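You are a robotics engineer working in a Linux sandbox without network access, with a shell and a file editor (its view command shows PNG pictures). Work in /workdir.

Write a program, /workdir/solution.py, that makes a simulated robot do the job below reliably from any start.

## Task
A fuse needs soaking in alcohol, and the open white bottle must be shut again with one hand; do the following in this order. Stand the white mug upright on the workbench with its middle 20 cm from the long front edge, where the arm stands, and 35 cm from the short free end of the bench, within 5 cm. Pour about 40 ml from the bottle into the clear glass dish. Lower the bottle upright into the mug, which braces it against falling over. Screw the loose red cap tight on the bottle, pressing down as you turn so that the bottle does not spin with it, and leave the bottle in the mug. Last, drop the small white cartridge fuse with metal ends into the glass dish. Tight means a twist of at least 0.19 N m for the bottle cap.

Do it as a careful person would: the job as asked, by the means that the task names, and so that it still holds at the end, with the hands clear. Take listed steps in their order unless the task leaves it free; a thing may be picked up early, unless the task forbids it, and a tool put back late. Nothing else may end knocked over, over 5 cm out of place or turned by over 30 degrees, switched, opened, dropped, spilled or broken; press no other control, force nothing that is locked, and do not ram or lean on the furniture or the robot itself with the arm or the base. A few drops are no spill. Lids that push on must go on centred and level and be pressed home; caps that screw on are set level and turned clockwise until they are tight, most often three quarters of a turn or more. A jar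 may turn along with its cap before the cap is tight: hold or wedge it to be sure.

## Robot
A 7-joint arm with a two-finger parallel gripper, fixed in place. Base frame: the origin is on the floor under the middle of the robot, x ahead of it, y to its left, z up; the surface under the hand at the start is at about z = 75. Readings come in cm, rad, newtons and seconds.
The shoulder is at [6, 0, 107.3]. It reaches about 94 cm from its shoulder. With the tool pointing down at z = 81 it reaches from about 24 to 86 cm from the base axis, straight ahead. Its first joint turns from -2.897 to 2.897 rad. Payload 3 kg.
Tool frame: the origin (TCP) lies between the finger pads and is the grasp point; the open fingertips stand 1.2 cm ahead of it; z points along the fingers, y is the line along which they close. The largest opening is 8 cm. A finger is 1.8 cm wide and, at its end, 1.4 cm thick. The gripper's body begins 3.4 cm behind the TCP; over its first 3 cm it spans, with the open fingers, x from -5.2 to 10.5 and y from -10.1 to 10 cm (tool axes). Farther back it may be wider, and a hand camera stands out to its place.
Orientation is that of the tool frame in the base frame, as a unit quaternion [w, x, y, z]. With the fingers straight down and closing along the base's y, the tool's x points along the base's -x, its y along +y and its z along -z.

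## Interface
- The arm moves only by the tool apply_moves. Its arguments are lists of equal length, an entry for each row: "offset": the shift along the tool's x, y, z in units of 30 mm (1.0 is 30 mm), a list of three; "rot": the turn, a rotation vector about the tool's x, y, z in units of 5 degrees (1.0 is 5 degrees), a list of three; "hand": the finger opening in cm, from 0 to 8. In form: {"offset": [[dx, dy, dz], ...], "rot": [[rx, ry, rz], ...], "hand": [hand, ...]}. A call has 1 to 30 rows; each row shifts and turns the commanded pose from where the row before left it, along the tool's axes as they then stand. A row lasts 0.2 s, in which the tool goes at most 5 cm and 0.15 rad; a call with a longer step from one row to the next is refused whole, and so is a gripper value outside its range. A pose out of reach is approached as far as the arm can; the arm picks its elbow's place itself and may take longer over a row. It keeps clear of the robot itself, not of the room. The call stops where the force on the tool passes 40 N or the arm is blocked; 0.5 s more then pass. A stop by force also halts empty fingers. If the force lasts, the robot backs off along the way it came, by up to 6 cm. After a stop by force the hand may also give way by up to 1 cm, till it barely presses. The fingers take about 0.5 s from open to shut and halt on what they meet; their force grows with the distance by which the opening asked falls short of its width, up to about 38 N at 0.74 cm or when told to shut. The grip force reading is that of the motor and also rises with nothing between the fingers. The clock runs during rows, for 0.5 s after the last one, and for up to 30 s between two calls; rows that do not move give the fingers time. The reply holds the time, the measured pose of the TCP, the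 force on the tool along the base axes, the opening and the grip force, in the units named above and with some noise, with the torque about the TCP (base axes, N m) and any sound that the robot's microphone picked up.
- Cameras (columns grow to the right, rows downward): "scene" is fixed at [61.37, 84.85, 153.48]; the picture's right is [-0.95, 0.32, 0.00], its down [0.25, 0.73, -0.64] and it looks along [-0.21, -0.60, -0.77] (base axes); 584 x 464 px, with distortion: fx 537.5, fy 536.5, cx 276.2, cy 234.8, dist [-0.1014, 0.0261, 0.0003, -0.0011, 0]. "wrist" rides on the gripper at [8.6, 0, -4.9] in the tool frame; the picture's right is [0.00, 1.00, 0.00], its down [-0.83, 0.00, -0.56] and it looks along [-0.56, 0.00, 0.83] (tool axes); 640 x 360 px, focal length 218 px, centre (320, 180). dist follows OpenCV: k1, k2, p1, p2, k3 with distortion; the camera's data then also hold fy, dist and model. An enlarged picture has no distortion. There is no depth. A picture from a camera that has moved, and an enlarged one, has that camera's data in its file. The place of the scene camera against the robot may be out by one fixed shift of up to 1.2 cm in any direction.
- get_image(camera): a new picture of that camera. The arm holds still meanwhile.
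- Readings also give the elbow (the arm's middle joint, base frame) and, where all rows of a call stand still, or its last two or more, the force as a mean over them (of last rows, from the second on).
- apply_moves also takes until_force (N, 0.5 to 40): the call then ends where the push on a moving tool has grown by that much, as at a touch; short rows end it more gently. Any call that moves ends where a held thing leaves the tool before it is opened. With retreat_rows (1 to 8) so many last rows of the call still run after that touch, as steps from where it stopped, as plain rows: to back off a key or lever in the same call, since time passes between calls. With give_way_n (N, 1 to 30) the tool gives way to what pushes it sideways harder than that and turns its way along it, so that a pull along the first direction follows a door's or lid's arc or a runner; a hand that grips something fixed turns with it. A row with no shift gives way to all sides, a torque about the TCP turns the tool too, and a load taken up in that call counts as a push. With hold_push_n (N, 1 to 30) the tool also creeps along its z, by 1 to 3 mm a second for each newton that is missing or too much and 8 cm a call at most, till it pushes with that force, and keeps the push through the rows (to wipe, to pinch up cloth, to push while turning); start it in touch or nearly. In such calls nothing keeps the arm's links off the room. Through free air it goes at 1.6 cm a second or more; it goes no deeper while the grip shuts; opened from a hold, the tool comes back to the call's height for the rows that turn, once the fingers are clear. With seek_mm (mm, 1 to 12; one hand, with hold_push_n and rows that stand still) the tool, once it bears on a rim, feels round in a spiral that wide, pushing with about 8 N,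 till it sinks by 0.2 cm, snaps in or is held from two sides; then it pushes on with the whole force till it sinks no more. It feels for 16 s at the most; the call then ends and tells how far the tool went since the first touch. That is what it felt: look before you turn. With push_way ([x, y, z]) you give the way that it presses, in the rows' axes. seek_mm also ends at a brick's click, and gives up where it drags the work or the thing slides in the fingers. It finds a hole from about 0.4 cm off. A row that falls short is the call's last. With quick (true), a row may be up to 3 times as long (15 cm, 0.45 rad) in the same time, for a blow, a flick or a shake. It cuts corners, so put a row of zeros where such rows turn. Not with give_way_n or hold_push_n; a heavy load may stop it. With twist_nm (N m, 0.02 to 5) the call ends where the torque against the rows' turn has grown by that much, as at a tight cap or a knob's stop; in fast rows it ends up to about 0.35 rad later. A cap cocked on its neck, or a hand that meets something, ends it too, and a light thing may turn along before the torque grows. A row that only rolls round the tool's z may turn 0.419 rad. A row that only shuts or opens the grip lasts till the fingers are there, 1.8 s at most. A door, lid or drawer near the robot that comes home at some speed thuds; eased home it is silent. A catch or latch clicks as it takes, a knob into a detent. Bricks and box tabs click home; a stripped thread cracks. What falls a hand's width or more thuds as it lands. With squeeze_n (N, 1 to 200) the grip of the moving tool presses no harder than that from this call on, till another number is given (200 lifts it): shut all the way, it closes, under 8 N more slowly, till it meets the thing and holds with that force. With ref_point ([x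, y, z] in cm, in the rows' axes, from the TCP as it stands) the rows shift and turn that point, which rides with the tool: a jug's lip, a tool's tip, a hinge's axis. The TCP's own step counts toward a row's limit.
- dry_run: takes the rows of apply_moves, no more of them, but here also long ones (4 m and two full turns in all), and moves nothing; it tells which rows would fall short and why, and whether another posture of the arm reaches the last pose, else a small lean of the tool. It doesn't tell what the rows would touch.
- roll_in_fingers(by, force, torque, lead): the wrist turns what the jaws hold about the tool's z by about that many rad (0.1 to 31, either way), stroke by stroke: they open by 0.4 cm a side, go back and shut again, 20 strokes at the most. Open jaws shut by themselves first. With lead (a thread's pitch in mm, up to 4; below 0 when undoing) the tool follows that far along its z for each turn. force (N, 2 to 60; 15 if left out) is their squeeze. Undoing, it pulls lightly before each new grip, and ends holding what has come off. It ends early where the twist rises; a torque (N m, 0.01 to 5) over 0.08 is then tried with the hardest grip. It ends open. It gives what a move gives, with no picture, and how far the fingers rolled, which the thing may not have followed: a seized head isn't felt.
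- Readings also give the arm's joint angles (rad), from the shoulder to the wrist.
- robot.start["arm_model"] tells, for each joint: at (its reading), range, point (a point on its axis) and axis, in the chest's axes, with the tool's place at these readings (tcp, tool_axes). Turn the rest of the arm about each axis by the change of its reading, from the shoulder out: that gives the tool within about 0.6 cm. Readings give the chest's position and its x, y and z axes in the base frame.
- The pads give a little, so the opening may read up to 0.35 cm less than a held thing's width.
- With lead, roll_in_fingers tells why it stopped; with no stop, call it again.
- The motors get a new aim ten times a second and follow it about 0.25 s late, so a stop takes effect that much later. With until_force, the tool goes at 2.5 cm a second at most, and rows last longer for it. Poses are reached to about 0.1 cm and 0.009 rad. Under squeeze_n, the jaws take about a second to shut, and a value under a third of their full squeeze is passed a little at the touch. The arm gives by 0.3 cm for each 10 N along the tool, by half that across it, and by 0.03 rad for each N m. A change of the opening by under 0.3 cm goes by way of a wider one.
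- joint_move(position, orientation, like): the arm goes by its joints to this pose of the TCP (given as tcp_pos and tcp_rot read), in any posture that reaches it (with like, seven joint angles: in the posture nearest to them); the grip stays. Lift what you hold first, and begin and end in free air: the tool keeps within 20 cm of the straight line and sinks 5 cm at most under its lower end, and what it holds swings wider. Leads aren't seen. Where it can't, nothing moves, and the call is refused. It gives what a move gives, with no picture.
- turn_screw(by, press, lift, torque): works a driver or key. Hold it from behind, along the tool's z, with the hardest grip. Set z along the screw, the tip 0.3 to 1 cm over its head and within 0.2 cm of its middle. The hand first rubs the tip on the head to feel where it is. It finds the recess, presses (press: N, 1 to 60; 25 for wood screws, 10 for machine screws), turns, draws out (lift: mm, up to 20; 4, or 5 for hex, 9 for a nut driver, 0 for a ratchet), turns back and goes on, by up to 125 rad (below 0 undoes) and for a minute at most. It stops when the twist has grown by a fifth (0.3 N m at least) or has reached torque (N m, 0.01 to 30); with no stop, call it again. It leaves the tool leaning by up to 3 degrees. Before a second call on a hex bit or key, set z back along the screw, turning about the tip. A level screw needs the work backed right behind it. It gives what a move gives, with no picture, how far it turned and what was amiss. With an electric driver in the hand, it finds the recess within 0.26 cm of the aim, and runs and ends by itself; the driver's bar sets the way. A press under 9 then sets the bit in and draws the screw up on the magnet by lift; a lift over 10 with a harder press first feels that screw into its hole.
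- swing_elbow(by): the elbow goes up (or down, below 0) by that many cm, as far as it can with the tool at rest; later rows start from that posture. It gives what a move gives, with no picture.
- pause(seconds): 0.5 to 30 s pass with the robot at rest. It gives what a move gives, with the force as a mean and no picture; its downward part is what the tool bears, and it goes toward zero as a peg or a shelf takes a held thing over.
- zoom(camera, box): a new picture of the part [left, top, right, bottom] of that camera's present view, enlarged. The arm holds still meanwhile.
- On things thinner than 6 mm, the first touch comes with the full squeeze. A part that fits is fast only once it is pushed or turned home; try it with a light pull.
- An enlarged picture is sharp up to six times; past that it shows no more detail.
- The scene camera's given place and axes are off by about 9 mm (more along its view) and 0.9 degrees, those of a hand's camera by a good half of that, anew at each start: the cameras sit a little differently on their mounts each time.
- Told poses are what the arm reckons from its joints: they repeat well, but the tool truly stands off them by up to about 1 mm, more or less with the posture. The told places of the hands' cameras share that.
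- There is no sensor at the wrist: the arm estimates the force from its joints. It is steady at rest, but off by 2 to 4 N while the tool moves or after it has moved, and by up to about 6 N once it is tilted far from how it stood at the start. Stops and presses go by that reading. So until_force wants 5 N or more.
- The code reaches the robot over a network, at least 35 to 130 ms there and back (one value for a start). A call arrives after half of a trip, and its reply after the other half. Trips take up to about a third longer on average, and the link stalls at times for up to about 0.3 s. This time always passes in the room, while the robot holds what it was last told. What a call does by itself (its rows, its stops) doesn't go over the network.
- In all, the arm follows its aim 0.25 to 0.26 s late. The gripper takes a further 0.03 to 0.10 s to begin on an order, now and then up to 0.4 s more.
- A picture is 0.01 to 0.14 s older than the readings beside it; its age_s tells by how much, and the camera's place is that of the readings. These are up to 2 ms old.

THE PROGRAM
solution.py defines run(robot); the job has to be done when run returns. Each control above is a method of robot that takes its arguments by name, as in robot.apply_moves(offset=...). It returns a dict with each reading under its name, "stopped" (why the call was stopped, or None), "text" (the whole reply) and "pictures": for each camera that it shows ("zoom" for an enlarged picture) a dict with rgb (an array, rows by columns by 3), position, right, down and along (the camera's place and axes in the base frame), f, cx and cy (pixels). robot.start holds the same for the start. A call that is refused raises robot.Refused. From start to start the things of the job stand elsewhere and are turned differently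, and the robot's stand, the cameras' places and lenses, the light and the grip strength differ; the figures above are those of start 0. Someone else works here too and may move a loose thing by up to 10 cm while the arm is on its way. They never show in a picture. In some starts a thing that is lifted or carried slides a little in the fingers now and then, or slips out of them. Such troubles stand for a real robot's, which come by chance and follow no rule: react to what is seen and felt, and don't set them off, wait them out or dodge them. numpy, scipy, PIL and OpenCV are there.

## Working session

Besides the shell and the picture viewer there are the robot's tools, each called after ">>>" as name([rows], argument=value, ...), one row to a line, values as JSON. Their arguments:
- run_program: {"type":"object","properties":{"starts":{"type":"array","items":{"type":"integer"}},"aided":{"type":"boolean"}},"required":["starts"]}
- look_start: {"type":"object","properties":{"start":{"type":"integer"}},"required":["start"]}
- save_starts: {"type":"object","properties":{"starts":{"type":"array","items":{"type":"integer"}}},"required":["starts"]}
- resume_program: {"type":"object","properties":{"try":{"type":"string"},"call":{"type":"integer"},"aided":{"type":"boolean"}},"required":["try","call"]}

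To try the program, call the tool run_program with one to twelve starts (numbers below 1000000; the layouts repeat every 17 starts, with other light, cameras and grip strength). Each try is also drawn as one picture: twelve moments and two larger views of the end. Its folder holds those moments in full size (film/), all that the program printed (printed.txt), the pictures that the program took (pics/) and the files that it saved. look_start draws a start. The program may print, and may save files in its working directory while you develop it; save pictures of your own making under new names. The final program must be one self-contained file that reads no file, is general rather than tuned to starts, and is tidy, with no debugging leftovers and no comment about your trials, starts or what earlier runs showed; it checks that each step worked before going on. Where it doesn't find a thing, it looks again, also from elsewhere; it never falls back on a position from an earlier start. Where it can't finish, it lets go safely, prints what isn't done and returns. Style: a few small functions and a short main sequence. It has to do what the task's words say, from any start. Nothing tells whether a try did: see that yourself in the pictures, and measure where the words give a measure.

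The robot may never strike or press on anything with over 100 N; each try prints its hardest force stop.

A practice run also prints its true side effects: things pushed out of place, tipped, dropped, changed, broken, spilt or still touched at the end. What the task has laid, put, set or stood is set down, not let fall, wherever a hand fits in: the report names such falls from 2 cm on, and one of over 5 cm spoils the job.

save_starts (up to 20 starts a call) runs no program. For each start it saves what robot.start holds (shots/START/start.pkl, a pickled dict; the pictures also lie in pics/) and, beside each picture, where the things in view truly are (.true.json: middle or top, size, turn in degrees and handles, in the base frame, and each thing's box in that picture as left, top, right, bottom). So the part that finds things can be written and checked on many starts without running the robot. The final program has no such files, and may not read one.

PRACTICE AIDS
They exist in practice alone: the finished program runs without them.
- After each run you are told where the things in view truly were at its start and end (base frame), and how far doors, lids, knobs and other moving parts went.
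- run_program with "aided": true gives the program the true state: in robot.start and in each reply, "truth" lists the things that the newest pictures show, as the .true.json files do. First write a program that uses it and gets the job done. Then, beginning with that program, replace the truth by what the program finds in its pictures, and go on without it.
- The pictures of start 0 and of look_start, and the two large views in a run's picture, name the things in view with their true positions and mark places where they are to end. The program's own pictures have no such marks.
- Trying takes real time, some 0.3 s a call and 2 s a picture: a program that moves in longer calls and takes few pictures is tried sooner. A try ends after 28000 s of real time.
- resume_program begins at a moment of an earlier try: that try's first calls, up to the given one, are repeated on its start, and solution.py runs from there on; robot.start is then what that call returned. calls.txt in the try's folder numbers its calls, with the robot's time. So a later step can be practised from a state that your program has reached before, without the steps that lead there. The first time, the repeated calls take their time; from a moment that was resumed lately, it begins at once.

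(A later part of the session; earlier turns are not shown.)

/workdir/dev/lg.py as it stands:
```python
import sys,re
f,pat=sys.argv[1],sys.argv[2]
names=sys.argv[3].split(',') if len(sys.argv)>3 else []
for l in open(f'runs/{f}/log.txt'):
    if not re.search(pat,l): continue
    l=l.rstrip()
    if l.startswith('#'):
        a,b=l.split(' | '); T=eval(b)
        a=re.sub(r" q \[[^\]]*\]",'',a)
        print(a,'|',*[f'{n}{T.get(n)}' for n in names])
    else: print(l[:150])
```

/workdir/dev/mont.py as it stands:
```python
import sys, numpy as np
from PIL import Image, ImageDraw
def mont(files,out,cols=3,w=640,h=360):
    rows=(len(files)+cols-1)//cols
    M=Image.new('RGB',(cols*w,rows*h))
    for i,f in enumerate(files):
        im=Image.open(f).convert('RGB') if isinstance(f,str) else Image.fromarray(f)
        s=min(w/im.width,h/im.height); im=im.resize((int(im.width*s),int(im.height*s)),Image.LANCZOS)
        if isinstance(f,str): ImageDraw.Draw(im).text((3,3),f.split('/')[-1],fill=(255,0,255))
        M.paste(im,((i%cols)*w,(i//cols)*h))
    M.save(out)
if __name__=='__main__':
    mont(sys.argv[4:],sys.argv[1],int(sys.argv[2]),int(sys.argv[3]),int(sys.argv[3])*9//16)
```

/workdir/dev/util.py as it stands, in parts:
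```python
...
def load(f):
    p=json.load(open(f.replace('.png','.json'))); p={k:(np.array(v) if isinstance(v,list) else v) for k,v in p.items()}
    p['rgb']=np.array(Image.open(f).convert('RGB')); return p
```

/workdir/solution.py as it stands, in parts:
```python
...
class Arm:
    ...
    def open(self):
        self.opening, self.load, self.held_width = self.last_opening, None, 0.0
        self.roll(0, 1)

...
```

```bash
cd /workdir; cp solution.py dev/sol_016.py; cat > dev/sm.py <<'E'
import sys,re,glob,collections,numpy as np
for f in sorted(glob.glob(f'runs/{sys.argv[1]}/log.txt')):
    L=[l.rstrip() for l in open(f)]; print('==',f.split('/')[1],*[l for l in L if l.startswith(('MOUNT','HANDLE'))])
    print(' ',' '.join(l.split(' across')[0].replace('SEAT ','s').replace('TIP ','T').replace('ML ','ml=') for l in L if l.startswith(('TIP','ML','SEAT'))))
    print(' ',*[l for l in L if l.startswith('TWISTS')])
    print('  cap z',[re.search(r'\[[^\]]*, ([\d.]+)\]',l)[1] for l in L if re.match(r'#\d+ set_cap/lower',l)],'grip',[re.search(r'gap \S+ (\S+)',l)[1] for l in L if 'set_cap/pick_up/shut' in l])
    sc=collections.OrderedDict()
    for l in L:
        m=re.match(r'SEE (\S+) (\w+) score (\S+) moved (\S+)',l)
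        if m and 'check' in m[1]:
            k=m[1].split('/')[0]+('/in' if 'close_in' in m[1] else '')+':'+m[2]; sc.setdefault(k,[]).append((float(m[3]),float(m[4])))
    print('  ',' '.join('%s %.2f/%.2f'%(k,min(a for a,b in v),max(b for a,b in v)) for k,v in sc.items()))
    for l in L:
        if l.startswith('PRINT') and 'done' not in l and 'holds' not in l: print('  ',l)
E
python3 dev/sm.py '016*'; python3 dev/lg.py 016_start15 "^SEE lower|^PRINT" ; python3 dev/lg.py 016_start10 "^#.*lower_bottle|PRINT" bottle | cut -c1-200 | sed -n 8,26p
```

```text
== 016_start1 MOUNT [-0.03  0.25 -0.23 -0.07 -0.07 -0.17] 1.3s HANDLE 88 89.0 HANDLE 88 88.0
  s-0.27 ml=0.0 s-0.42 T72.0 ml=0.0 s-0.42 T78.0 ml=15.0 s-0.49 T81.6 ml=36.2 s-0.47 T82.5 ml=38.0
  TWISTS 4 10 1 5 -3 11 -2 1 -1 -4 TWISTS 5 12 12 17 17
  cap z ['88.07'] grip ['33.9']
   place_mug/in:mug 1.07/0.15 place_mug:mug 1.45/0.13 pour/in:bottle 1.27/0.15 pour:dish 1.65/0.19 lower_bottle/in:bottle 1.27/0.09 lower_bottle:mug 0.65/0.12 set_cap/in:cap 1.53/0.06 set_cap:bottle 1.28/0.01 tighten_cap/in:cap 1.53/0.10 drop_fuse/in:fuse 1.81/0.18 drop_fuse:dish 1.88/0.06 drop_fuse:fuse 1.24/0.60
== 016_start10 MOUNT [ 0.36 -0.04 -0.56 -0.75  0.18  0.05] 1.3s HANDLE 16 20.0 HANDLE 16 17.0 HANDLE 16 17.0
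  s-0.21 ml=0.0 s-0.21 T72.0 ml=0.0 s-0.28 T78.0 ml=11.5 s-0.24 T82.3 ml=32.7 s-0.27 T83.8 ml=44.2
  TWISTS -9 -2 -12 -12 -8 -2 -3 -7 -12 -4 TWISTS 3 5 7 6 10
  cap z ['88.06'] grip ['43.8']
   place_mug/in:mug 1.07/0.09 place_mug:mug 1.51/0.31 pour/in:bottle 1.28/0.19 pour:dish 1.76/0.18 lower_bottle/in:bottle 1.28/0.15 lower_bottle:mug 0.68/0.30 set_cap/in:cap 1.53/0.17 set_cap:bottle 1.28/0.14 tighten_cap/in:cap 1.51/0.13 drop_fuse/in:fuse 1.55/0.07 drop_fuse:dish 1.71/0.18 drop_fuse:fuse 1.27/0.73
   PRINT lower_bottle: it slipped in the fingers
== 016_start11 MOUNT [-0.16  0.06  0.3  -0.68 -0.15 -0.44] 1.3s HANDLE 36 39.0 HANDLE 40 40.0
  s-0.3 ml=0.0 s-0.31 T72.0 ml=0.0 s-0.34 T78.0 ml=11.5 s-0.27 T82.3 ml=33.6 s-0.29 T83.6 ml=40.6
  TWISTS 9 6 0 0 17 4 -6 3 0 9 TWISTS 12 26 21 25 23
  cap z ['88.05'] grip ['37.0']
   place_mug/in:mug 1.07/0.15 place_mug:mug 1.46/0.07 pour/in:bottle 1.26/0.22 pour:dish 1.80/0.15 lower_bottle/in:bottle 1.28/0.07 lower_bottle:mug 0.64/0.10 set_cap/in:cap 1.53/0.07 set_cap:bottle 1.29/0.01 tighten_cap/in:cap 1.52/0.04 drop_fuse/in:fuse 1.87/0.20 drop_fuse:dish 1.91/0.03 drop_fuse:fuse 1.38/0.99
== 016_start13 MOUNT [-0.17  0.06  1.97 -0.68 -0.57  0.2 ] 1.2s HANDLE 108 106.0 HANDLE 248 106.0
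  s-0.29 ml=0.0 s-0.31 T72.0 ml=0.0 s-0.28 T78.0 ml=8.0 s-0.32 T82.9 ml=35.3 s-0.29 T83.9 ml=45.1
  TWISTS 3 16 13 11 11 24 22 6 20 12 TWISTS 17 13 17 28 38
  cap z ['88.06'] grip ['31.7']
   place_mug/in:mug 1.10/0.24 place_mug:mug 1.45/0.37 pour/in:bottle 1.25/0.12 pour:dish 1.73/0.13 lower_bottle/in:bottle 1.26/0.13 lower_bottle:mug 0.62/0.21 set_cap/in:cap 1.53/0.08 set_cap:bottle 1.26/0.03 tighten_cap/in:cap 1.52/0.07 drop_fuse/in:fuse 1.93/0.22 drop_fuse:dish 1.71/0.14 drop_fuse:fuse 1.35/0.87
== 016_start15 MOUNT [-0.07  0.23 -0.29  0.16  0.5  -0.12] 1.1s HANDLE 24 26.0 HANDLE 24 26.0 HANDLE 28 26.0 HANDLE 24 26.0 HANDLE 24 26.0
  s-0.35 ml=0.0 s-0.29 T72.0 ml=0.0 s-0.25 T78.0 ml=13.3 s-0.3 T82.0 ml=28.3 s-0.31 T84.3 ml=45.9
  TWISTS -9 -7 -13 -2 -11 -9 -4 -9 4 -4 TWISTS 12 4 12 5 9
  cap z ['88.1'] grip ['20.6']
   place_mug/in:mug 1.07/0.06 place_mug:mug 1.50/0.06 pour/in:bottle 1.30/0.04 pour:dish 1.67/0.10 lower_bottle/in:bottle 1.28/0.12 lower_bottle:mug 0.60/1.14 set_cap/in:cap 1.53/0.08 set_cap:bottle 1.29/0.03 tighten_cap/in:cap 1.52/0.06 drop_fuse/in:fuse 1.72/0.14 drop_fuse:dish 1.66/0.04 drop_fuse:fuse 1.19/0.93
   PRINT lower_bottle: the mug has been moved
   PRINT lower_bottle: the mug has been moved
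   PRINT lower_bottle: the mug has been moved
== 016_start5 MOUNT [-0.32  0.65 -0.65  0.38 -0.29 -0.5 ] 1.3s HANDLE 96 97.0 HANDLE 96 98.0
  s-0.23 ml=0.0 s-0.24 T72.0 ml=0.0 s-0.23 T78.0 ml=13.3 s-0.32 T82.0 ml=31.8 s-0.4 T83.6 ml=43.3
  TWISTS 19 31 32 15 5 17 12 20 12 11 TWISTS 32 27 33 52 29
  cap z ['88.25'] grip ['30.8']
   place_mug/in:mug 1.16/0.14 place_mug:mug 1.51/0.28 pour/in:bottle 1.29/0.08 pour:dish 1.49/0.15 lower_bottle/in:bottle 1.28/0.01 lower_bottle:mug 0.64/0.11 set_cap/in:cap 1.52/0.04 set_cap:bottle 1.29/0.02 tighten_cap/in:cap 1.51/0.07 drop_fuse/in:fuse 1.85/0.12 drop_fuse:dish 1.66/0.05 drop_fuse:fuse 1.29/0.63
PRINT The dish holds about 46 ml.
SEE lower_bottle/place_mug/find/pick_out mug score 1.56 moved 0.06 err [0.12 0.05] 0.0s
SEE lower_bottle/find/pick_out bottle score 0.39 moved 0.15 err [-21.77   5.24] 0.0s
SEE lower_bottle/find/pick_out bottle score 0.41 moved 0.12 err [-21.76   5.24] 0.0s
SEE lower_bottle/find/pick_out bottle score 1.30 moved 0.12 err [ 0.12 -0.02] 0.0s
SEE lower_bottle/take_by_neck/pick_up/close_in/check bottle score 1.30 moved 0.09 err [ 0.05 -0.08] 0.0s
SEE lower_bottle/take_by_neck/pick_up/close_in/check bottle score 1.29 moved 0.02 err [ 0.04 -0.08] 0.0s
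SEE lower_bottle/take_by_neck/pick_up/close_in/check bottle score 1.29 moved 0.01 err [ 0.04 -0.07] 0.0s
SEE lower_bottle/check mug score 0.60 moved 0.98 err [-0.32 -0.83] 0.0s
PRINT lower_bottle: the mug has been moved
SEE lower_bottle/place_mug/find/pick_out mug score 1.56 moved 0.04 err [0.11 0.08] 0.0s
SEE lower_bottle/find/pick_out bottle score 0.39 moved 0.20 err [-21.82   5.22] 0.0s
SEE lower_bottle/find/pick_out bottle score 1.30 moved 0.21 err [ 0.15 -0.  ] 0.0s
SEE lower_bottle/take_by_neck/pick_up/close_in/check bottle score 1.30 moved 0.11 err [ 0.05 -0.03] 0.0s
SEE lower_bottle/take_by_neck/pick_up/close_in/check bottle score 1.29 moved 0.03 err [ 0.02 -0.04] 0.0s
SEE lower_bottle/take_by_neck/pick_up/close_in/check bottle score 1.28 moved 0.02 err [ 0.03 -0.02] 0.1s
SEE lower_bottle/check mug score 0.62 moved 1.14 err [-0.43 -0.93] 0.0s
PRINT lower_bottle: the mug has been moved
SEE lower_bottle/place_mug/find/pick_out mug score 1.55 moved 0.01 err [0.11 0.07] 0.0s
SEE lower_bottle/find/pick_out bottle score 0.42 moved 0.09 err [-21.94   5.19] 0.0s
SEE lower_bottle/find/pick_out bottle score 1.30 moved 0.21 err [0.1  0.01] 0.0s
SEE lower_bottle/take_by_neck/pick_up/close_in/check bottle score 1.30 moved 0.09 err [ 0.01 -0.01] 0.0s
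SEE lower_bottle/take_by_neck/pick_up/close_in/check bottle score 1.29 moved 0.01 err [ 0.02 -0.02] 0.0s
SEE lower_bottle/take_by_neck/pick_up/close_in/check bottle score 1.28 moved 0.02 err [ 0.03 -0.  ] 0.0s
SEE lower_bottle/check mug score 0.61 moved 1.14 err [-0.44 -0.93] 0.0s
PRINT lower_bottle: the mug has been moved
SEE lower_bottle/place_mug/find/pick_out mug score 1.56 moved 0.02 err [0.12 0.05] 0.0s
SEE lower_bottle/find/pick_out bottle score 0.39 moved 0.09 err [-22.01   5.07] 0.0s
SEE lower_bottle/find/pick_out bottle score 0.36 moved 0.33 err [-22.03   5.01] 0.0s
SEE lower_bottle/find/pick_out bottle score 1.29 moved 0.11 err [ 0.05 -0.01] 0.0s
SEE lower_bottle/take_by_neck/pick_up/close_in/check bottle score 1.30 moved 0.12 err [-0.05 -0.07] 0.0s
SEE lower_bottle/take_by_neck/pick_up/close_in/check bottle score 1.28 moved 0.04 err [-0.04 -0.03] 0.0s
SEE lower_bottle/take_by_neck/pick_up/close_in/check bottle score 1.29 moved 0.03 err [-0.04 -0.04] 0.0s
SEE lower_bottle/check mug score 0.62 moved 0.11 err [ 0.11 -0.05] 0.0s
PRINT All done.
#136 lower_bottle/take_by_neck/pick_up/close_in/move 196.4 [49.83, 44.43, 90.52] F [-0.7, -1.1, 1.1] tz 0.03 gap 4.95 0.1   | bottle(49.9, 44.5, 80.9, -25.0, 0)
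#138 lower_bottle/take_by_neck/pick_up/close_in/move 197.8 [49.88, 44.43, 88.51] F [-0.8, -0.5, -0.2] tz 0.01 gap 4.95 0.0   | bottle(49.9, 44.5, 80.9, -25.0, 0)
#140 lower_bottle/take_by_neck/pick_up/close_in/move 199.2 [49.91, 44.36, 86.48] F [-0.8, 0.0, -1.2] tz -0.04 gap 4.95 0.0   | bottle(49.9, 44.5, 80.9, -25.0, 0)
#141 lower_bottle/take_by_neck/pick_up/shut/roll 200.2 [49.9, 44.38, 86.55] F [0.8, -0.9, 0.7] tz -0.16 gap 2.57 43.7   | bottle(49.9, 44.5, 80.9, -25.0, 0)
#142 lower_bottle/carry/move 202.8 [49.89, 44.33, 97.87] F [0.6, -0.6, -1.2] tz -0.17 gap 0.0 29.5 stopped in row 8: the held thing left the tool; the commanded pose is   | bottle(50.3, 44.4, 80.9, -1
PRINT lower_bottle: it slipped in the fingers
#145 lower_bottle/place_mug/find/look_down/travel 206.4 [30.03, 58.7, 108.92] F [0.2, -0.6, -0.3] tz -0.07 gap 5.02 0.1   | bottle(50.3, 44.4, 80.9, -14.0, 0)
#148 lower_bottle/find/look_down/travel 207.9 [49.34, 43.89, 109.05] F [-0.9, 0.1, -0.1] tz -0.04 gap 5.02 0.2   | bottle(50.3, 44.4, 80.9, -14.0, 0)
#151 lower_bottle/take_by_neck/pick_up/close_in/travel 209.4 [50.23, 44.4, 98.01] F [-0.4, 0.2, 0.2] tz -0.18 gap 5.02 0.0   | bottle(50.3, 44.4, 80.9, -14.0, 0)
#152 lower_bottle/take_by_neck/pick_up/close_in/move 210.2 [50.23, 44.4, 98.02] F [-1.2, 0.4, -1.1] tz -0.18 gap 5.02 0.0   | bottle(50.3, 44.4, 80.9, -14.0, 0)
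#153 lower_bottle/take_by_neck/pick_up/close_in/move 212.5 [50.27, 44.39, 93.48] F [-0.8, 0.0, 0.8] tz -0.05 gap 5.02 0.1   | bottle(50.3, 44.4, 80.9, -14.0, 0)
#156 lower_bottle/take_by_neck/pick_up/close_in/move 214.4 [50.26, 44.4, 90.52] F [0.4, 0.0, -0.2] tz 0.14 gap 5.02 0.0   | bottle(50.3, 44.4, 80.9, -14.0, 0)
#158 lower_bottle/take_by_neck/pick_up/close_in/move 215.8 [50.24, 44.29, 88.47] F [0.8, 0.0, -0.1] tz -0.03 gap 5.02 0.1   | bottle(50.3, 44.4, 80.9, -14.0, 0)
#160 lower_bottle/take_by_neck/pick_up/close_in/move 217.2 [50.33, 44.35, 86.54] F [0.1, -0.4, -0.2] tz -0.13 gap 5.02 0.0   | bottle(50.3, 44.4, 80.9, -14.0, 0)
#161 lower_bottle/take_by_neck/pick_up/shut/roll 218.6 [50.33, 44.35, 86.53] F [-0.8, -0.6, 0.0] tz -0.15 gap 2.54 43.9   | bottle(50.3, 44.4, 80.9, -14.0, 0)
#162 lower_bottle/carry/move 220.8 [50.25, 44.32, 97.84] F [-0.8, -0.3, -3.0] tz -0.11 gap 2.54 43.3   | bottle(50.2, 44.4, 92.2, -14.0, 0)
#163 lower_bottle/carry/move 224.1 [34.19, 66.38, 97.74] F [0.2, -0.5, -1.9] tz -0.03 gap 2.54 43.5   | bottle(34.2, 66.4, 92.1, -15.0, 0)
#165 lower_bottle/put_down/lower 230.7 [34.11, 66.44, 87.53] F [-0.1, 0.7, -0.4] tz 0.0 gap 2.54 44.2   | bottle(34.1, 66.5, 81.9, -15.0, 0)
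#166 lower_bottle/put_down/lower 231.8 [34.19, 66.4, 87.24] F [-0.3, -0.5, -0.3] tz -0.04 gap 2.54 43.4 stopped in row 3: the force on the tool changed by as much as was aske  | bottle(34.1, 66.5, 81.
```

View /workdir/runs/016_start15/film.png

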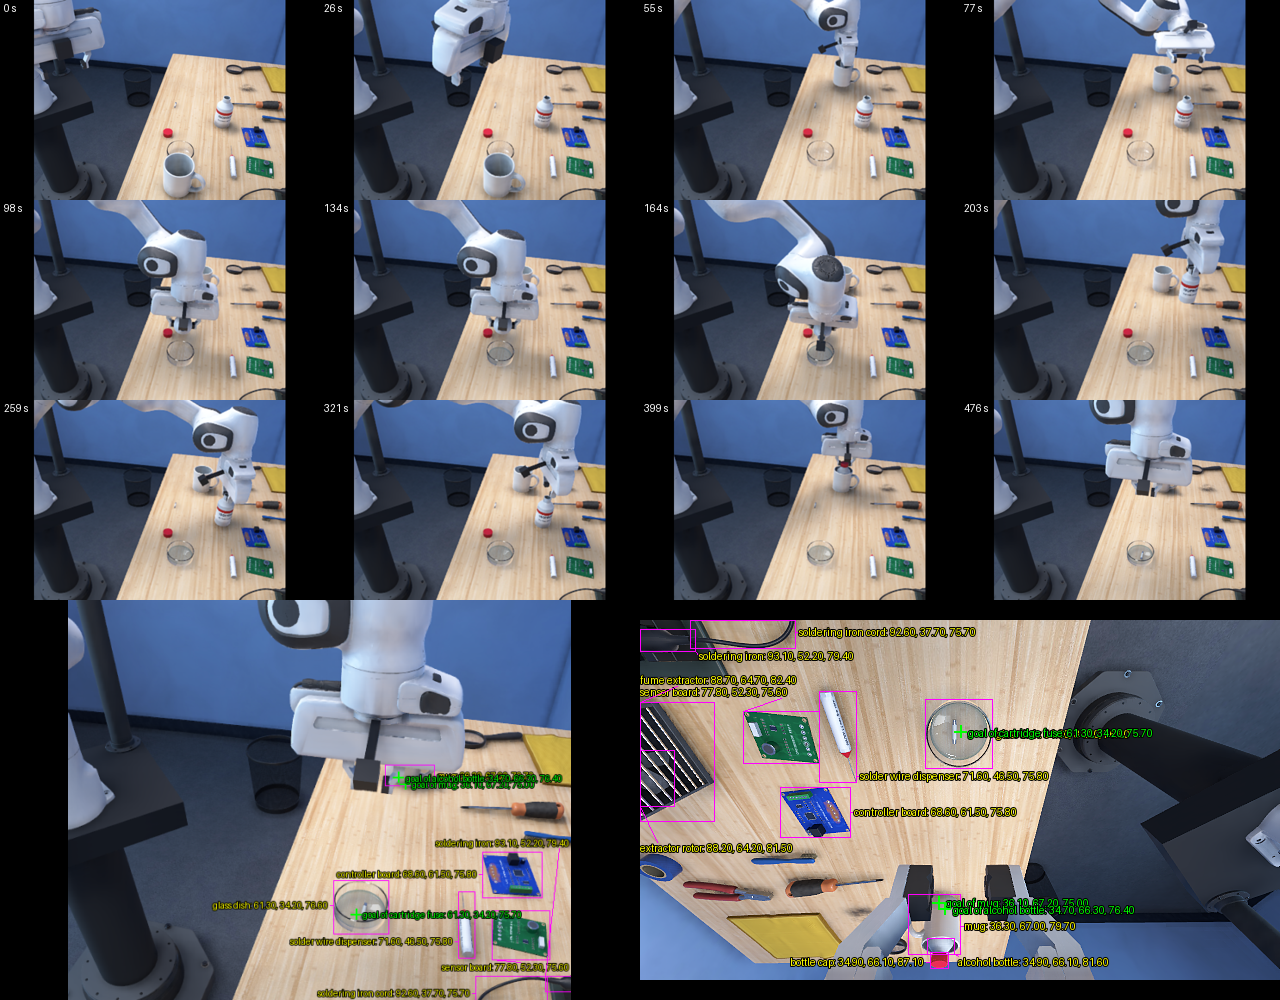

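```bash
cd /workdir; cat > dev/tw.py <<'E'
import sys,re,glob,numpy as np
for f in sorted(glob.glob(f'runs/{sys.argv[1]}/log.txt')):
    o=[];r0=None;prev=None;tot=0;bt=0
    for l in open(f):
        if l.startswith('#') and 'press_and_turn/roll' in l:
            a,b=l.split(' | ');T=eval(b);c,b=T['cap'],T['bottle']
            if prev:
                dc=(prev[0]-c[3]+180)%360-180; db=(prev[1]-b[3]+180)%360-180; tot+=dc-db; bt+=db
            prev=(c[3],b[3]); z=re.search(r'\[[^\]]*, ([\d.]+)\]',l)[1]
            o.append('%d/%d(%s,%s)'%(tot,bt,re.search(r'tz (\S+)',l)[1],z[1:]))
    print(f.split('/')[1],o[0],*o[10:])
E
python3 dev/tw.py '016*'; cd dev; python3 - <<'E'
import pickle
from mont import mont
D=pickle.load(open('../runs/016_start13/data.pkl','rb'))['pics']
ims=[d['pic']['rgb'] for d in D if d['tag'].endswith('place_mug/find/pick_out/close_up')]
D=pickle.load(open('../runs/016_start15/data.pkl','rb'))['pics']
ims+=[d['pic']['rgb'] for d in D if d['tag'].endswith('place_mug/find/pick_out/close_up')][:1]
ims+=[d['pic']['rgb'] for d in D if d['tag']=='lower_bottle/view'][:1]
mont(ims,'/workdir/pics/m.png',2,640,360)
E
```

```text
016_start1 0/0(0.04,8.02) 197/2(-0.04,7.79) 197/3(-0.05,7.8) 197/3(-0.03,7.93) 253/5(0.05,7.84) 255/7(0.12,7.84) 257/9(0.12,7.84) 260/10(0.17,7.83) 261/13(0.17,7.83) 262/26(0.15,7.83) 262/26(-0.06,7.87)
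016_start10 0/0(-0.14,8.06) 198/2(-0.04,7.87) 197/3(-0.09,7.88) 198/2(-0.05,7.68) 254/4(0.03,7.62) 257/5(0.05,7.62) 259/7(0.07,7.62) 261/9(0.06,7.62) 262/12(0.1,7.62) 262/26(0.26,7.61) 261/27(-0.03,7.62)
016_start11 0/0(-0.02,7.98) 195/5(0.09,7.78) 195/5(0.04,7.78) 195/5(0.0,7.75) 250/7(0.12,7.65) 254/8(0.26,7.65) 256/9(0.21,7.64) 259/10(0.25,7.64) 260/13(0.23,7.64) 262/26(0.26,7.65) 262/26(0.06,7.67)
016_start13 0/0(0.16,8.1) 197/3(0.12,7.88) 197/3(0.13,7.89) 197/3(0.07,7.7) 253/5(0.17,7.62) 254/7(0.13,7.63) 256/9(0.17,7.63) 258/11(0.28,7.62) 260/13(0.38,7.62) 260/27(0.26,7.6) 260/28(0.16,7.65)
016_start15 0/0(-0.06,8.06) 197/3(-0.04,7.81) 197/3(0.06,7.82) 197/3(-0.13,7.74) 252/5(0.12,7.57) 255/6(0.04,7.56) 258/7(0.12,7.55) 259/10(0.05,7.54) 260/13(0.09,7.54) 261/26(0.28,7.53) 261/27(-0.02,7.56)
016_start5 0/0(0.21,8.06) 196/4(0.11,7.85) 196/4(0.07,7.89) 196/4(0.12,7.78) 252/6(0.32,7.71) 255/7(0.27,7.7) 257/9(0.33,7.71) 259/11(0.52,7.7) 261/13(0.29,7.7) 261/27(0.41,7.69) 260/28(0.13,7.7)
```

View /workdir/pics/m.png

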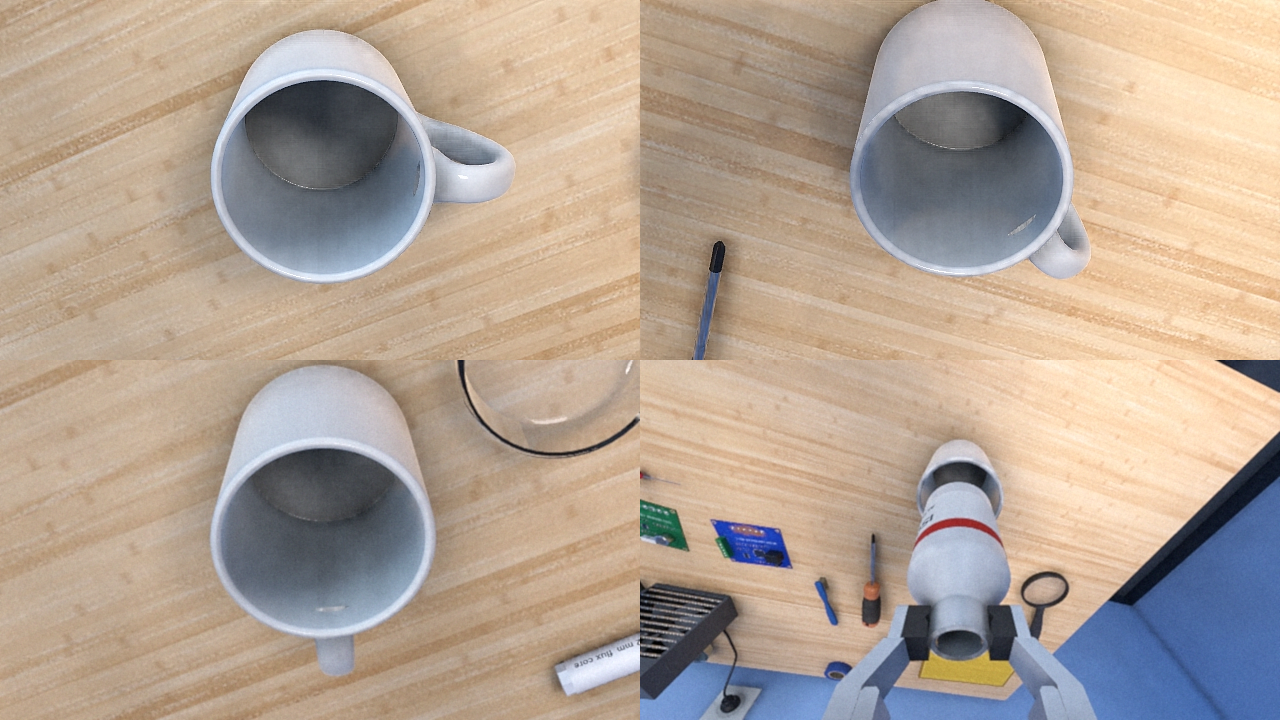

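```bash
cd /workdir; grep -n "press_and_turn/open" runs/016_start{1,15,13}/log.txt | cut -c1-150; cat > solution.py <<'E'
import numpy as np
def run(robot):
    z=[[0,0,0]]
    def roll(deg,n,hand,**k): return robot.apply_moves(offset=z*n,rot=[[0,0,deg/5/n]]*n,hand=[hand]*n,**k)
    def ang(r):
        T={t['name']:t for t in r.get('truth',[])}
        return [T[n]['yaw'] for n in('bottle cap','alcohol bottle','mug') if n in T]
    def yaw(r): q=r['tcp_rot']; return np.degrees(2*np.arctan2(q[2],q[1]))
    for x in (0.1,0.15,0.2,0.25):
        o=[]
        for k in range(2):
            r=roll(24,8,5.2,twist_nm=x); o.append(bool(r['stopped'])); r=roll(-24,4,5.2)
        print('air',x,o)
    for x in (0.15,0.19,0.22,0.25,0.28,0.32,0.36):
        for k in range(2):
            roll(0,1,0); r0=roll(0,8,0,hold_push_n=30)
            r=roll(24,8,0,hold_push_n=30,twist_nm=x)
            d=(yaw(r0)-yaw(r)+180)%360-180
            print(x,'turned %.0f'%d,(r['stopped'] or '')[:17],r0['wrist_torque'][2],r['wrist_torque'][2],r['force'][2],r['tcp_pos'][2],ang(r))
            roll(0,6,0,hold_push_n=2); roll(0,1,5.2); roll(-d,4,5.2)
E
```

```text
runs/016_start1/log.txt:178:#180 tighten_cap/press_and_turn/press_and_turn/open/roll 287.2 [29.38, 58.84, 87.66] F [-0.7, 0.9, 0.9] tz -0.03 gap 5.17 
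runs/016_start1/log.txt:190:#191 tighten_cap/press_and_turn/press_and_turn/open/roll 311.2 [29.45, 58.78, 87.75] F [0.6, 1.1, 0.7] tz 0.04 gap 5.14 0.
runs/016_start15/log.txt:275:#291 tighten_cap/press_and_turn/press_and_turn/open/roll 415.8 [34.76, 66.1, 87.58] F [-0.2, -1.6, -0.8] tz 0.01 gap 5.2 
runs/016_start15/log.txt:287:#302 tighten_cap/press_and_turn/press_and_turn/open/roll 439.1 [34.83, 66.09, 87.36] F [-0.9, -0.1, -0.6] tz -0.04 gap 5.
runs/016_start13/log.txt:179:#182 tighten_cap/press_and_turn/press_and_turn/open/roll 265.0 [32.73, 68.81, 87.7] F [1.3, 0.1, 0.8] tz 0.07 gap 5.15 0.
runs/016_start13/log.txt:191:#193 tighten_cap/press_and_turn/press_and_turn/open/roll 288.1 [32.79, 68.81, 87.52] F [0.6, 0.5, 1.2] tz 0.08 gap 5.18 0
```

>>> resume_program(try="016_start1", call=191, aided=true)

```text
start 1: the program ran to its end; ended at 483 s after 100 calls; force stops 0; side effects: none; picture: runs/017_start1/film.png
truly, at the start (base frame, cm): mug middle [63.0, 20.9, 79.7], turned 89.0 degrees; alcohol bottle middle [50.1, 42.7, 80.9], turned -179.0 degrees; glass dish middle [39.8, 37.4, 76.6], turned -118.0 degrees; cartridge fuse middle [31.8, 41.7, 75.3], turned -135.0 degrees; bottle cap middle [43.8, 29.7, 75.7], turned -135.0 degrees
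truly, at the end (base frame, cm): mug middle [31.5, 63.6, 79.7], turned 39.0 degrees; alcohol bottle middle [29.8, 62.7, 81.6], turned -37.0 degrees; glass dish middle [39.8, 37.4, 76.6], turned -118.0 degrees; cartridge fuse middle [31.8, 41.7, 75.3], turned -135.0 degrees; bottle cap middle [29.8, 62.7, 87.1], turned 112.0 degrees; cross screwdriver middle [49.9, 68.9, 76.5], turned -130.0 degrees; magnifying glass middle [26.2, 89.8, 75.9], turned -115.0 degrees; antistatic brush middle [60.9, 69.5, 75.6], turned -127.0 degrees; controller board middle [61.5, 54.4, 75.8], turned -38.0 degrees; cleaning cloth middle [45.8, 101.0, 75.3], its own corners [[44.6, 117.8, 75.3], [29.2, 100.1, 75.3], [46.8, 84.2, 75.4], [62.7, 102.1, 75.3]], 100% lying open
truly, parts that move: fume extractor switch turns from -12 (shut) to 12 (open) degrees: -12 at the start, -12 to -12 on the way, -12 at the end; extractor rotor turns from 0 (shut) to 360 (open) degrees: 0 at the start, 0 to 0 on the way, 0 at the end
air 0.1 [False, False]
air 0.15 [False, False]
air 0.2 [False, False]
air 0.25 [False, False]
0.15 turned 5 stopped in row 3: 0.07 0.08 3.7 87.75 [-66.0, 145.0, 86.0]
0.15 turned 4 stopped in row 3: 0.11 0.04 4.4 87.66 [-70.0, 141.0, 86.0]
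0.19 turned 6 stopped in row 3: -0.06 -0.02 2.3 87.57 [-77.0, 134.0, 81.0]
0.19 turned 8 stopped in row 4: 0.06 0.02 2.6 87.37 [-82.0, 129.0, 80.0]
0.22 turned 18 stopped in row 7: -0.06 -0.02 2.0 87.12 [-100.0, 111.0, 65.0]
0.22 turned 16 stopped in row 6: -0.01 -0.05 3.3 87.04 [-116.0, 95.0, 50.0]
0.25 turned 5 stopped in row 3: 0.02 0.0 1.7 87.03 [-119.0, 92.0, 47.0]
0.25 turned 9 stopped in row 4: 0.03 0.01 3.9 86.98 [-127.0, 85.0, 45.0]
0.28 turned 18 stopped in row 8: -0.14 0.01 2.4 86.92 [-144.0, 67.0, 42.0]
0.28 turned 11 stopped in row 5: -0.03 0.15 5.8 86.85 [-158.0, 53.0, 40.0]
0.32 turned 24  0.01 0.09 30.0 86.86 [179.0, 30.0, 41.0]
0.32 turned 20 stopped in row 8: 0.0 0.07 5.3 86.86 [160.0, 11.0, 40.0]
0.36 turned 24  0.13 0.24 32.5 86.88 [137.0, -12.0, 40.0]
0.36 turned 24  0.08 0.13 29.8 86.87 [112.0, -37.0, 39.0]
```

```bash
cd /workdir; cat > solution.py <<'E'
import numpy as np
def run(robot):
    z=[[0,0,0]]
    def roll(deg,n,hand,dz=0,**k): return robot.apply_moves(offset=[[0,0,dz/3/n]]*n,rot=[[0,0,deg/5/n]]*n,hand=[hand]*n,**k)
    def ang(r):
        T={t['name']:t for t in r.get('truth',[])}
        return [T[n]['yaw'] for n in('bottle cap','alcohol bottle','mug') if n in T]
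    a0=ang(robot.start)
    def rel(r): a=ang(r); return 197+((a0[0]-a0[1])-(a[0]-a[1]))%360
    def yaw(r): q=r['tcp_rot']; return np.degrees(2*np.arctan2(q[2],q[1]))
    roll(-150,8,5.2); roll(0,1,0); roll(0,8,0,hold_push_n=20); r=roll(25,8,0,hold_push_n=20); print(rel(r))
    for x in (0.04,0.06,0.08,0.11,0.14,0.17,0.19,0.21):
        r0=roll(0,8,0,hold_push_n=30)
        r=roll(24,30,0,hold_push_n=30,twist_nm=x)
        d=(yaw(r0)-yaw(r)+180)%360-180
        print(x,'turned %.0f'%d,(r['stopped'] or '')[:17],r['force'][2],r['tcp_pos'][2],ang(r),'rel',rel(r))
    r=roll(0,8,0,hold_push_n=30); r=roll(14,8,0,hold_push_n=30); print('plain',r['force'][2],r['tcp_pos'][2],ang(r),'rel',rel(r))
    for k in range(2):
        r=roll(14,8,0,dz=0.2); print('extra',r['stopped'],r['force'][2],r['tcp_pos'][2],ang(r),'rel',rel(r))
    roll(0,6,0,hold_push_n=2); r=roll(0,1,5.2); print(rel(r))
E
```

```text
(no output)
```

>>> resume_program(try="016_start1", call=180, aided=true)

```text
start 1: the program ran to its end; ended at 371 s after 26 calls; force stops 0; side effects: none; picture: runs/018_start1/film.png
truly, at the start (base frame, cm): mug middle [63.0, 20.9, 79.7], turned 89.0 degrees; alcohol bottle middle [50.1, 42.7, 80.9], turned -179.0 degrees; glass dish middle [39.8, 37.4, 76.6], turned -118.0 degrees; cartridge fuse middle [31.8, 41.7, 75.3], turned -135.0 degrees; bottle cap middle [43.8, 29.7, 75.7], turned -135.0 degrees
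truly, at the end (base frame, cm): mug middle [31.4, 61.8, 79.7], turned 14.0 degrees; alcohol bottle middle [29.8, 60.8, 81.6], turned 70.0 degrees; glass dish middle [39.8, 37.4, 76.6], turned -118.0 degrees; cartridge fuse middle [31.8, 41.7, 75.3], turned -135.0 degrees; bottle cap middle [29.8, 60.8, 87.1], turned -144.0 degrees; cross screwdriver middle [49.9, 68.9, 76.5], turned -130.0 degrees; antistatic brush middle [60.9, 69.5, 75.6], turned -127.0 degrees; controller board middle [61.5, 54.4, 75.8], turned -38.0 degrees; solder wire dispenser middle [64.6, 39.5, 75.8], turned 47.0 degrees
truly, parts that move: fume extractor switch turns from -12 (shut) to 12 (open) degrees: -12 at the start, -12 to -12 on the way, -12 at the end; extractor rotor turns from 0 (shut) to 360 (open) degrees: 0 at the start, 0 to 0 on the way, 0 at the end
222.0
0.04 turned 9 stopped in row 13 3.4 87.63 [-6.0, 174.0, 88.0] rel 231.0
0.06 turned 21 stopped in row 28 4.8 87.6 [-27.0, 170.0, 87.0] rel 248.0
0.08 turned 4 stopped in row 7: 7.4 87.63 [-31.0, 168.0, 87.0] rel 250.0
0.11 turned 1 stopped in row 3: 5.7 87.65 [-32.0, 167.0, 87.0] rel 250.0
0.14 turned 20 stopped in row 27 6.7 87.69 [-51.0, 150.0, 75.0] rel 252.0
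0.17 turned 4 stopped in row 7: 7.7 87.69 [-55.0, 146.0, 71.0] rel 252.0
0.19 turned 24  28.2 87.66 [-79.0, 123.0, 51.0] rel 253.0
0.21 turned 24  30.6 87.58 [-103.0, 102.0, 34.0] rel 256.0
plain 31.0 87.54 [-116.0, 93.0, 26.0] rel 260.0
extra None 32.3 87.45 [-130.0, 83.0, 18.0] rel 264.0
extra None 32.3 87.39 [-144.0, 71.0, 15.0] rel 266.0
265.0
```

```bash
cd /workdir; tail -28 runs/018_start1/calls.txt | tr '\n' ';'; cat > solution.py <<'E'
import numpy as np
def run(robot):
    z=[[0,0,0]]
    def roll(deg,n,hand,dz=0,**k): return robot.apply_moves(offset=[[0,0,dz/3/n]]*n,rot=[[0,0,deg/5/n]]*n,hand=[hand]*n,**k)
    def ang(r):
        T={t['name']:t for t in r.get('truth',[])}
        return [T[n]['yaw'] for n in('bottle cap','alcohol bottle','mug') if n in T]
    def rel(r): a=ang(r); return 248+((-27-170)-(a[0]-a[1])+100)%360-100
    def yaw(r): q=r['tcp_rot']; return np.degrees(2*np.arctan2(q[2],q[1]))
    print(rel(robot.start),ang(robot.start))
    for x,sp in ((0.22,3),(0.22,3),(0.25,3),(0.25,6),(0.3,6)):
        r0=roll(0,8,0,hold_push_n=30)
        r=roll(30,30//sp,0,hold_push_n=30,twist_nm=x)
        d=(yaw(r0)-yaw(r)+180)%360-180
        print(x,sp,'turned %.0f'%d,(r['stopped'] or '')[:170],r['force'][2],r['tcp_pos'],ang(r),'rel',rel(r))
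        roll(0,6,0,hold_push_n=2); roll(0,1,5.2); roll(-d,5,5.2,dz=87.8-r['tcp_pos'][2] and r['tcp_pos'][2]-87.8); roll(0,1,0)
    r=roll(0,1,5.2); print(rel(r))
E
```

```text
179 286.2 s apply_moves;180 287.2 s apply_moves;181 289.6 s apply_moves;182 291.1 s apply_moves;183 293.4 s apply_moves;184 295.6 s apply_moves;185 297.8 s apply_moves;186 301.0 s apply_moves;187 303.3 s apply_moves;188 310.8 s apply_moves;189 313.0 s apply_moves;190 315.4 s apply_moves;191 317.7 s apply_moves;192 318.8 s apply_moves;193 321.1 s apply_moves;194 329.4 s apply_moves;195 331.6 s apply_moves;196 334.1 s apply_moves;197 336.3 s apply_moves;198 346.5 s apply_moves;199 348.8 s apply_moves;200 358.6 s apply_moves;201 360.8 s apply_moves;202 363.1 s apply_moves;203 365.4 s apply_moves;204 367.7 s apply_moves;205 369.5 s apply_moves;206 370.5 s apply_moves;
```

>>> resume_program(try="018_start1", call=196, aided=true)

```text
start 1: the program ran to its end; ended at 387 s after 31 calls; force stops 0; side effects: none; picture: runs/019_start1/film.png
truly, at the start (base frame, cm): mug middle [63.0, 20.9, 79.7], turned 89.0 degrees; alcohol bottle middle [50.1, 42.7, 80.9], turned -179.0 degrees; glass dish middle [39.8, 37.4, 76.6], turned -118.0 degrees; cartridge fuse middle [31.8, 41.7, 75.3], turned -135.0 degrees; bottle cap middle [43.8, 29.7, 75.7], turned -135.0 degrees
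truly, at the end (base frame, cm): mug middle [31.1, 63.0, 79.7], turned 6.0 degrees; alcohol bottle middle [29.9, 62.9, 81.6], turned 51.0 degrees; glass dish middle [39.8, 37.4, 76.6], turned -118.0 degrees; cartridge fuse middle [31.8, 41.7, 75.3], turned -135.0 degrees; bottle cap middle [29.9, 62.9, 87.1], turned -160.0 degrees; cross screwdriver middle [49.9, 68.9, 76.5], turned -130.0 degrees; magnifying glass middle [26.2, 89.8, 75.9], turned -115.0 degrees; antistatic brush middle [60.9, 69.5, 75.6], turned -127.0 degrees; controller board middle [61.5, 54.4, 75.8], turned -38.0 degrees; cleaning cloth middle [45.8, 101.0, 75.3], its own corners [[44.6, 117.8, 75.3], [29.2, 100.1, 75.3], [46.8, 84.2, 75.4], [62.7, 102.1, 75.3]], 100% lying open
252.0 [-55.0, 146.0, 71.0]
0.22 3 turned 30  31.0 [29.57, 61.26, 87.65] [-85.0, 117.0, 44.0] rel 253.0
0.22 3 turned 8 stopped in row 4: the torque grew by the amount asked; the commanded pose is now the measured one 0.7 [29.54, 61.27, 87.78] [-93.0, 108.0, 42.0] rel 252.0
0.25 3 turned 14 stopped in row 6: the torque grew by the amount asked; the commanded pose is now the measured one 3.3 [29.63, 61.9, 87.73] [-107.0, 96.0, 35.0] rel 254.0
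0.25 6 turned 29  28.6 [29.86, 62.6, 87.56] [-137.0, 72.0, 15.0] rel 260.0
0.3 6 turned 24 stopped in row 5: the torque grew by the amount asked; the commanded pose is now the measured one 3.0 [29.94, 62.66, 87.64] [-161.0, 51.0, 6.0] rel 263.0
262.0
```

```bash
cd /workdir; for s in 1 10 13 15; do python3 dev/lg.py 016_start$s "^#.*press_and_turn" cap,bottle,mug | tail -10 | sed -E 's/tighten_cap.press_and_turn.press_and_turn.//; s/gap [0-9. ]+//' | cut -c1-200 | sed -n '1,4p;7,10p'; echo; done
```

```text
#182 shut/roll 294.8 [29.42, 58.77, 87.95] F [-0.6, -0.5, 0.4] tz 0.03 | cap(29.4, 58.7, 87.2, 28.0, 0) bottle(29.4, 58.7, 81.6, 174.0, 0) mug(29.1, 60.6, 79.7, 88.0, 0)
#183 roll 297.1 [29.47, 58.98, 87.93] F [-3.5, -5.8, 29.9] tz -0.03 | cap(29.5, 58.9, 87.2, 28.0, 0) bottle(29.5, 58.9, 81.6, 174.0, 1) mug(29.1, 60.6, 79.7, 88.0, 0)
#184 roll 301.3 [29.47, 59.09, 87.84] F [-1.6, -3.1, 28.8] tz 0.05 | cap(29.5, 59.0, 87.1, -30.0, 0) bottle(29.5, 59.0, 81.6, 172.0, 0) mug(29.2, 60.6, 79.7, 87.0, 0)
#185 roll 302.5 [29.48, 59.13, 87.84] F [-3.0, -3.1, 28.2] tz 0.12 | cap(29.5, 59.1, 87.1, -34.0, 0) bottle(29.5, 59.1, 81.6, 170.0, 0) mug(29.2, 60.6, 79.7, 87.0, 0)
#188 roll 306.3 [29.54, 59.17, 87.83] F [0.4, -0.4, 28.7] tz 0.17 | cap(29.5, 59.2, 87.1, -46.0, 0) bottle(29.5, 59.2, 81.6, 164.0, 0) mug(29.2, 60.6, 79.7, 87.0, 0)
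#189 roll 308.5 [29.52, 59.21, 87.83] F [-0.7, -0.8, 29.5] tz 0.15 | cap(29.5, 59.2, 87.1, -60.0, 0) bottle(29.5, 59.2, 81.6, 151.0, 0) mug(29.2, 60.6, 79.7, 86.0, 0)
#190 roll 310.4 [29.44, 58.81, 87.87] F [1.6, 1.4, 2.4] tz -0.06 | cap(29.5, 58.8, 87.1, -60.0, 0) bottle(29.4, 58.7, 81.6, 151.0, 0) mug(29.2, 60.6, 79.7, 86.0, 0)
#191 open/roll 311.2 [29.45, 58.78, 87.75] F [0.6, 1.1, 0.7] tz 0.04 | cap(29.4, 58.7, 87.1, -60.0, 0) bottle(29.4, 58.7, 81.6, 151.0, 0) mug(29.2, 60.6, 79.7, 86.0, 0)

#225 shut/roll 313.2 [34.25, 66.48, 87.71] F [-0.9, -0.2, -1.2] tz -0.08 | cap(34.3, 66.5, 87.2, 57.0, 0) bottle(34.3, 66.5, 81.6, -18.0, 0) mug(35.8, 66.8, 79.7, 17.0, 0)
#226 roll 315.3 [34.33, 66.67, 87.68] F [-1.2, -7.8, 30.2] tz -0.05 | cap(34.4, 66.7, 87.2, 57.0, 1) bottle(34.3, 66.6, 81.6, -17.0, 1) mug(35.8, 66.8, 79.7, 17.0, 0)
#227 roll 319.6 [34.35, 66.81, 87.62] F [-1.9, -3.6, 31.7] tz 0.03 | cap(34.4, 66.7, 87.1, -1.0, 0) bottle(34.4, 66.7, 81.6, -19.0, 0) mug(35.9, 66.8, 79.7, 17.0, 0)
#228 roll 320.7 [34.35, 66.82, 87.62] F [-2.1, -2.7, 30.6] tz 0.05 | cap(34.4, 66.7, 87.1, -5.0, 0) bottle(34.4, 66.7, 81.6, -20.0, 0) mug(35.9, 66.8, 79.7, 16.0, 0)
#231 roll 324.4 [34.39, 66.83, 87.62] F [-0.8, -0.4, 29.3] tz 0.1 | cap(34.4, 66.7, 87.1, -17.0, 0) bottle(34.4, 66.7, 81.6, -27.0, 0) mug(35.9, 66.8, 79.7, 16.0, 0)
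#232 roll 326.6 [34.38, 66.81, 87.61] F [0.1, -0.3, 28.1] tz 0.26 | cap(34.3, 66.7, 87.1, -31.0, 0) bottle(34.3, 66.7, 81.6, -41.0, 0) mug(35.9, 66.8, 79.7, 16.0, 0)
#233 roll 328.3 [34.22, 66.52, 87.62] F [0.0, 1.6, 2.0] tz -0.03 | cap(34.2, 66.4, 87.1, -31.0, 0) bottle(34.2, 66.4, 81.6, -42.0, 0) mug(35.9, 66.8, 79.7, 16.0, 0)
#234 open/roll 329.2 [34.21, 66.46, 87.47] F [-1.5, 0.9, -0.3] tz 0.06 | cap(34.2, 66.3, 87.1, -31.0, 0) bottle(34.2, 66.3, 81.6, -41.0, 0) mug(35.9, 66.8, 79.7, 16.0, 0)

#184 shut/roll 272.4 [32.77, 68.84, 87.75] F [-0.8, -1.5, 1.2] tz -0.02 | cap(32.7, 68.8, 87.2, 54.0, 0) bottle(32.7, 68.8, 81.6, -28.0, 0) mug(32.3, 70.9, 79.7, 105.0, 0)
#185 roll 274.6 [32.86, 69.06, 87.7] F [-1.3, -8.3, 30.1] tz 0.07 | cap(32.8, 69.0, 87.2, 54.0, 1) bottle(32.8, 69.0, 81.6, -28.0, 1) mug(32.3, 70.9, 79.7, 105.0, 0)
#186 roll 278.7 [32.84, 69.1, 87.62] F [-1.3, -5.2, 28.5] tz 0.17 | cap(32.8, 69.1, 87.1, -4.0, 0) bottle(32.8, 69.1, 81.6, -30.0, 0) mug(32.3, 70.9, 79.7, 105.0, 0)
#187 roll 279.9 [32.83, 69.18, 87.63] F [-2.0, -4.2, 30.2] tz 0.13 | cap(32.8, 69.2, 87.1, -7.0, 0) bottle(32.8, 69.2, 81.6, -32.0, 0) mug(32.3, 70.9, 79.7, 105.0, 0)
#190 roll 283.3 [32.85, 69.23, 87.62] F [-0.9, -1.1, 29.3] tz 0.38 | cap(32.8, 69.3, 87.1, -19.0, 0) bottle(32.8, 69.3, 81.6, -38.0, 0) mug(32.3, 70.9, 79.7, 104.0, 0)
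#191 roll 285.4 [32.95, 69.17, 87.6] F [1.3, 2.3, 29.0] tz 0.26 | cap(32.9, 69.2, 87.1, -33.0, 0) bottle(32.9, 69.2, 81.6, -52.0, 0) mug(32.3, 70.9, 79.7, 104.0, 0)
#192 roll 287.2 [32.79, 68.85, 87.65] F [1.6, 1.7, 3.2] tz 0.16 | cap(32.8, 68.9, 87.1, -34.0, 1) bottle(32.7, 68.8, 81.6, -53.0, 1) mug(32.3, 70.9, 79.7, 104.0, 0)
#193 open/roll 288.1 [32.79, 68.81, 87.52] F [0.6, 0.5, 1.2] tz 0.08 | cap(32.7, 68.8, 87.1, -34.0, 0) bottle(32.7, 68.8, 81.6, -53.0, 0) mug(32.3, 70.9, 79.7, 104.0, 0)

#293 shut/roll 422.9 [34.81, 66.1, 87.88] F [-0.9, 0.2, 0.0] tz -0.15 | cap(34.9, 66.1, 87.2, 56.0, 1) bottle(34.9, 66.1, 81.6, -18.0, 1) mug(36.3, 67.0, 79.7, 26.0, 0)
#294 roll 425.1 [34.91, 66.34, 87.74] F [-2.4, -5.1, 29.3] tz -0.13 | cap(35.0, 66.4, 87.2, 56.0, 1) bottle(35.0, 66.3, 81.6, -18.0, 1) mug(36.3, 67.0, 79.7, 26.0, 0)
#295 roll 429.3 [34.94, 66.43, 87.57] F [-2.4, -1.4, 28.2] tz 0.12 | cap(35.0, 66.4, 87.1, -1.0, 0) bottle(35.0, 66.4, 81.6, -20.0, 0) mug(36.3, 67.1, 79.7, 26.0, 0)
#296 roll 430.5 [34.93, 66.44, 87.56] F [-0.8, -1.2, 29.9] tz 0.04 | cap(35.0, 66.4, 87.1, -5.0, 0) bottle(35.0, 66.4, 81.6, -21.0, 0) mug(36.3, 67.1, 79.7, 26.0, 0)
#299 roll 434.1 [35.01, 66.5, 87.54] F [-0.8, -1.9, 29.0] tz 0.09 | cap(35.1, 66.4, 87.1, -17.0, 0) bottle(35.0, 66.4, 81.6, -28.0, 0) mug(36.3, 67.0, 79.7, 25.0, 0)
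#300 roll 436.3 [35.01, 66.47, 87.53] F [-0.7, -2.7, 29.5] tz 0.28 | cap(35.0, 66.4, 87.1, -31.0, 0) bottle(35.0, 66.4, 81.6, -41.0, 0) mug(36.3, 67.0, 79.7, 25.0, 0)
#301 roll 438.1 [34.88, 66.19, 87.56] F [-0.9, 0.2, 2.7] tz -0.02 | cap(34.9, 66.1, 87.1, -32.0, 0) bottle(34.9, 66.1, 81.6, -42.0, 0) mug(36.3, 67.0, 79.7, 25.0, 0)
#302 open/roll 439.1 [34.83, 66.09, 87.36] F [-0.9, -0.1, -0.6] tz -0.04 | cap(34.9, 66.1, 87.1, -32.0, 0) bottle(34.9, 66.1, 81.6, -42.0, 0) mug(36.3, 67.0, 79.7, 25.0, 0)
```

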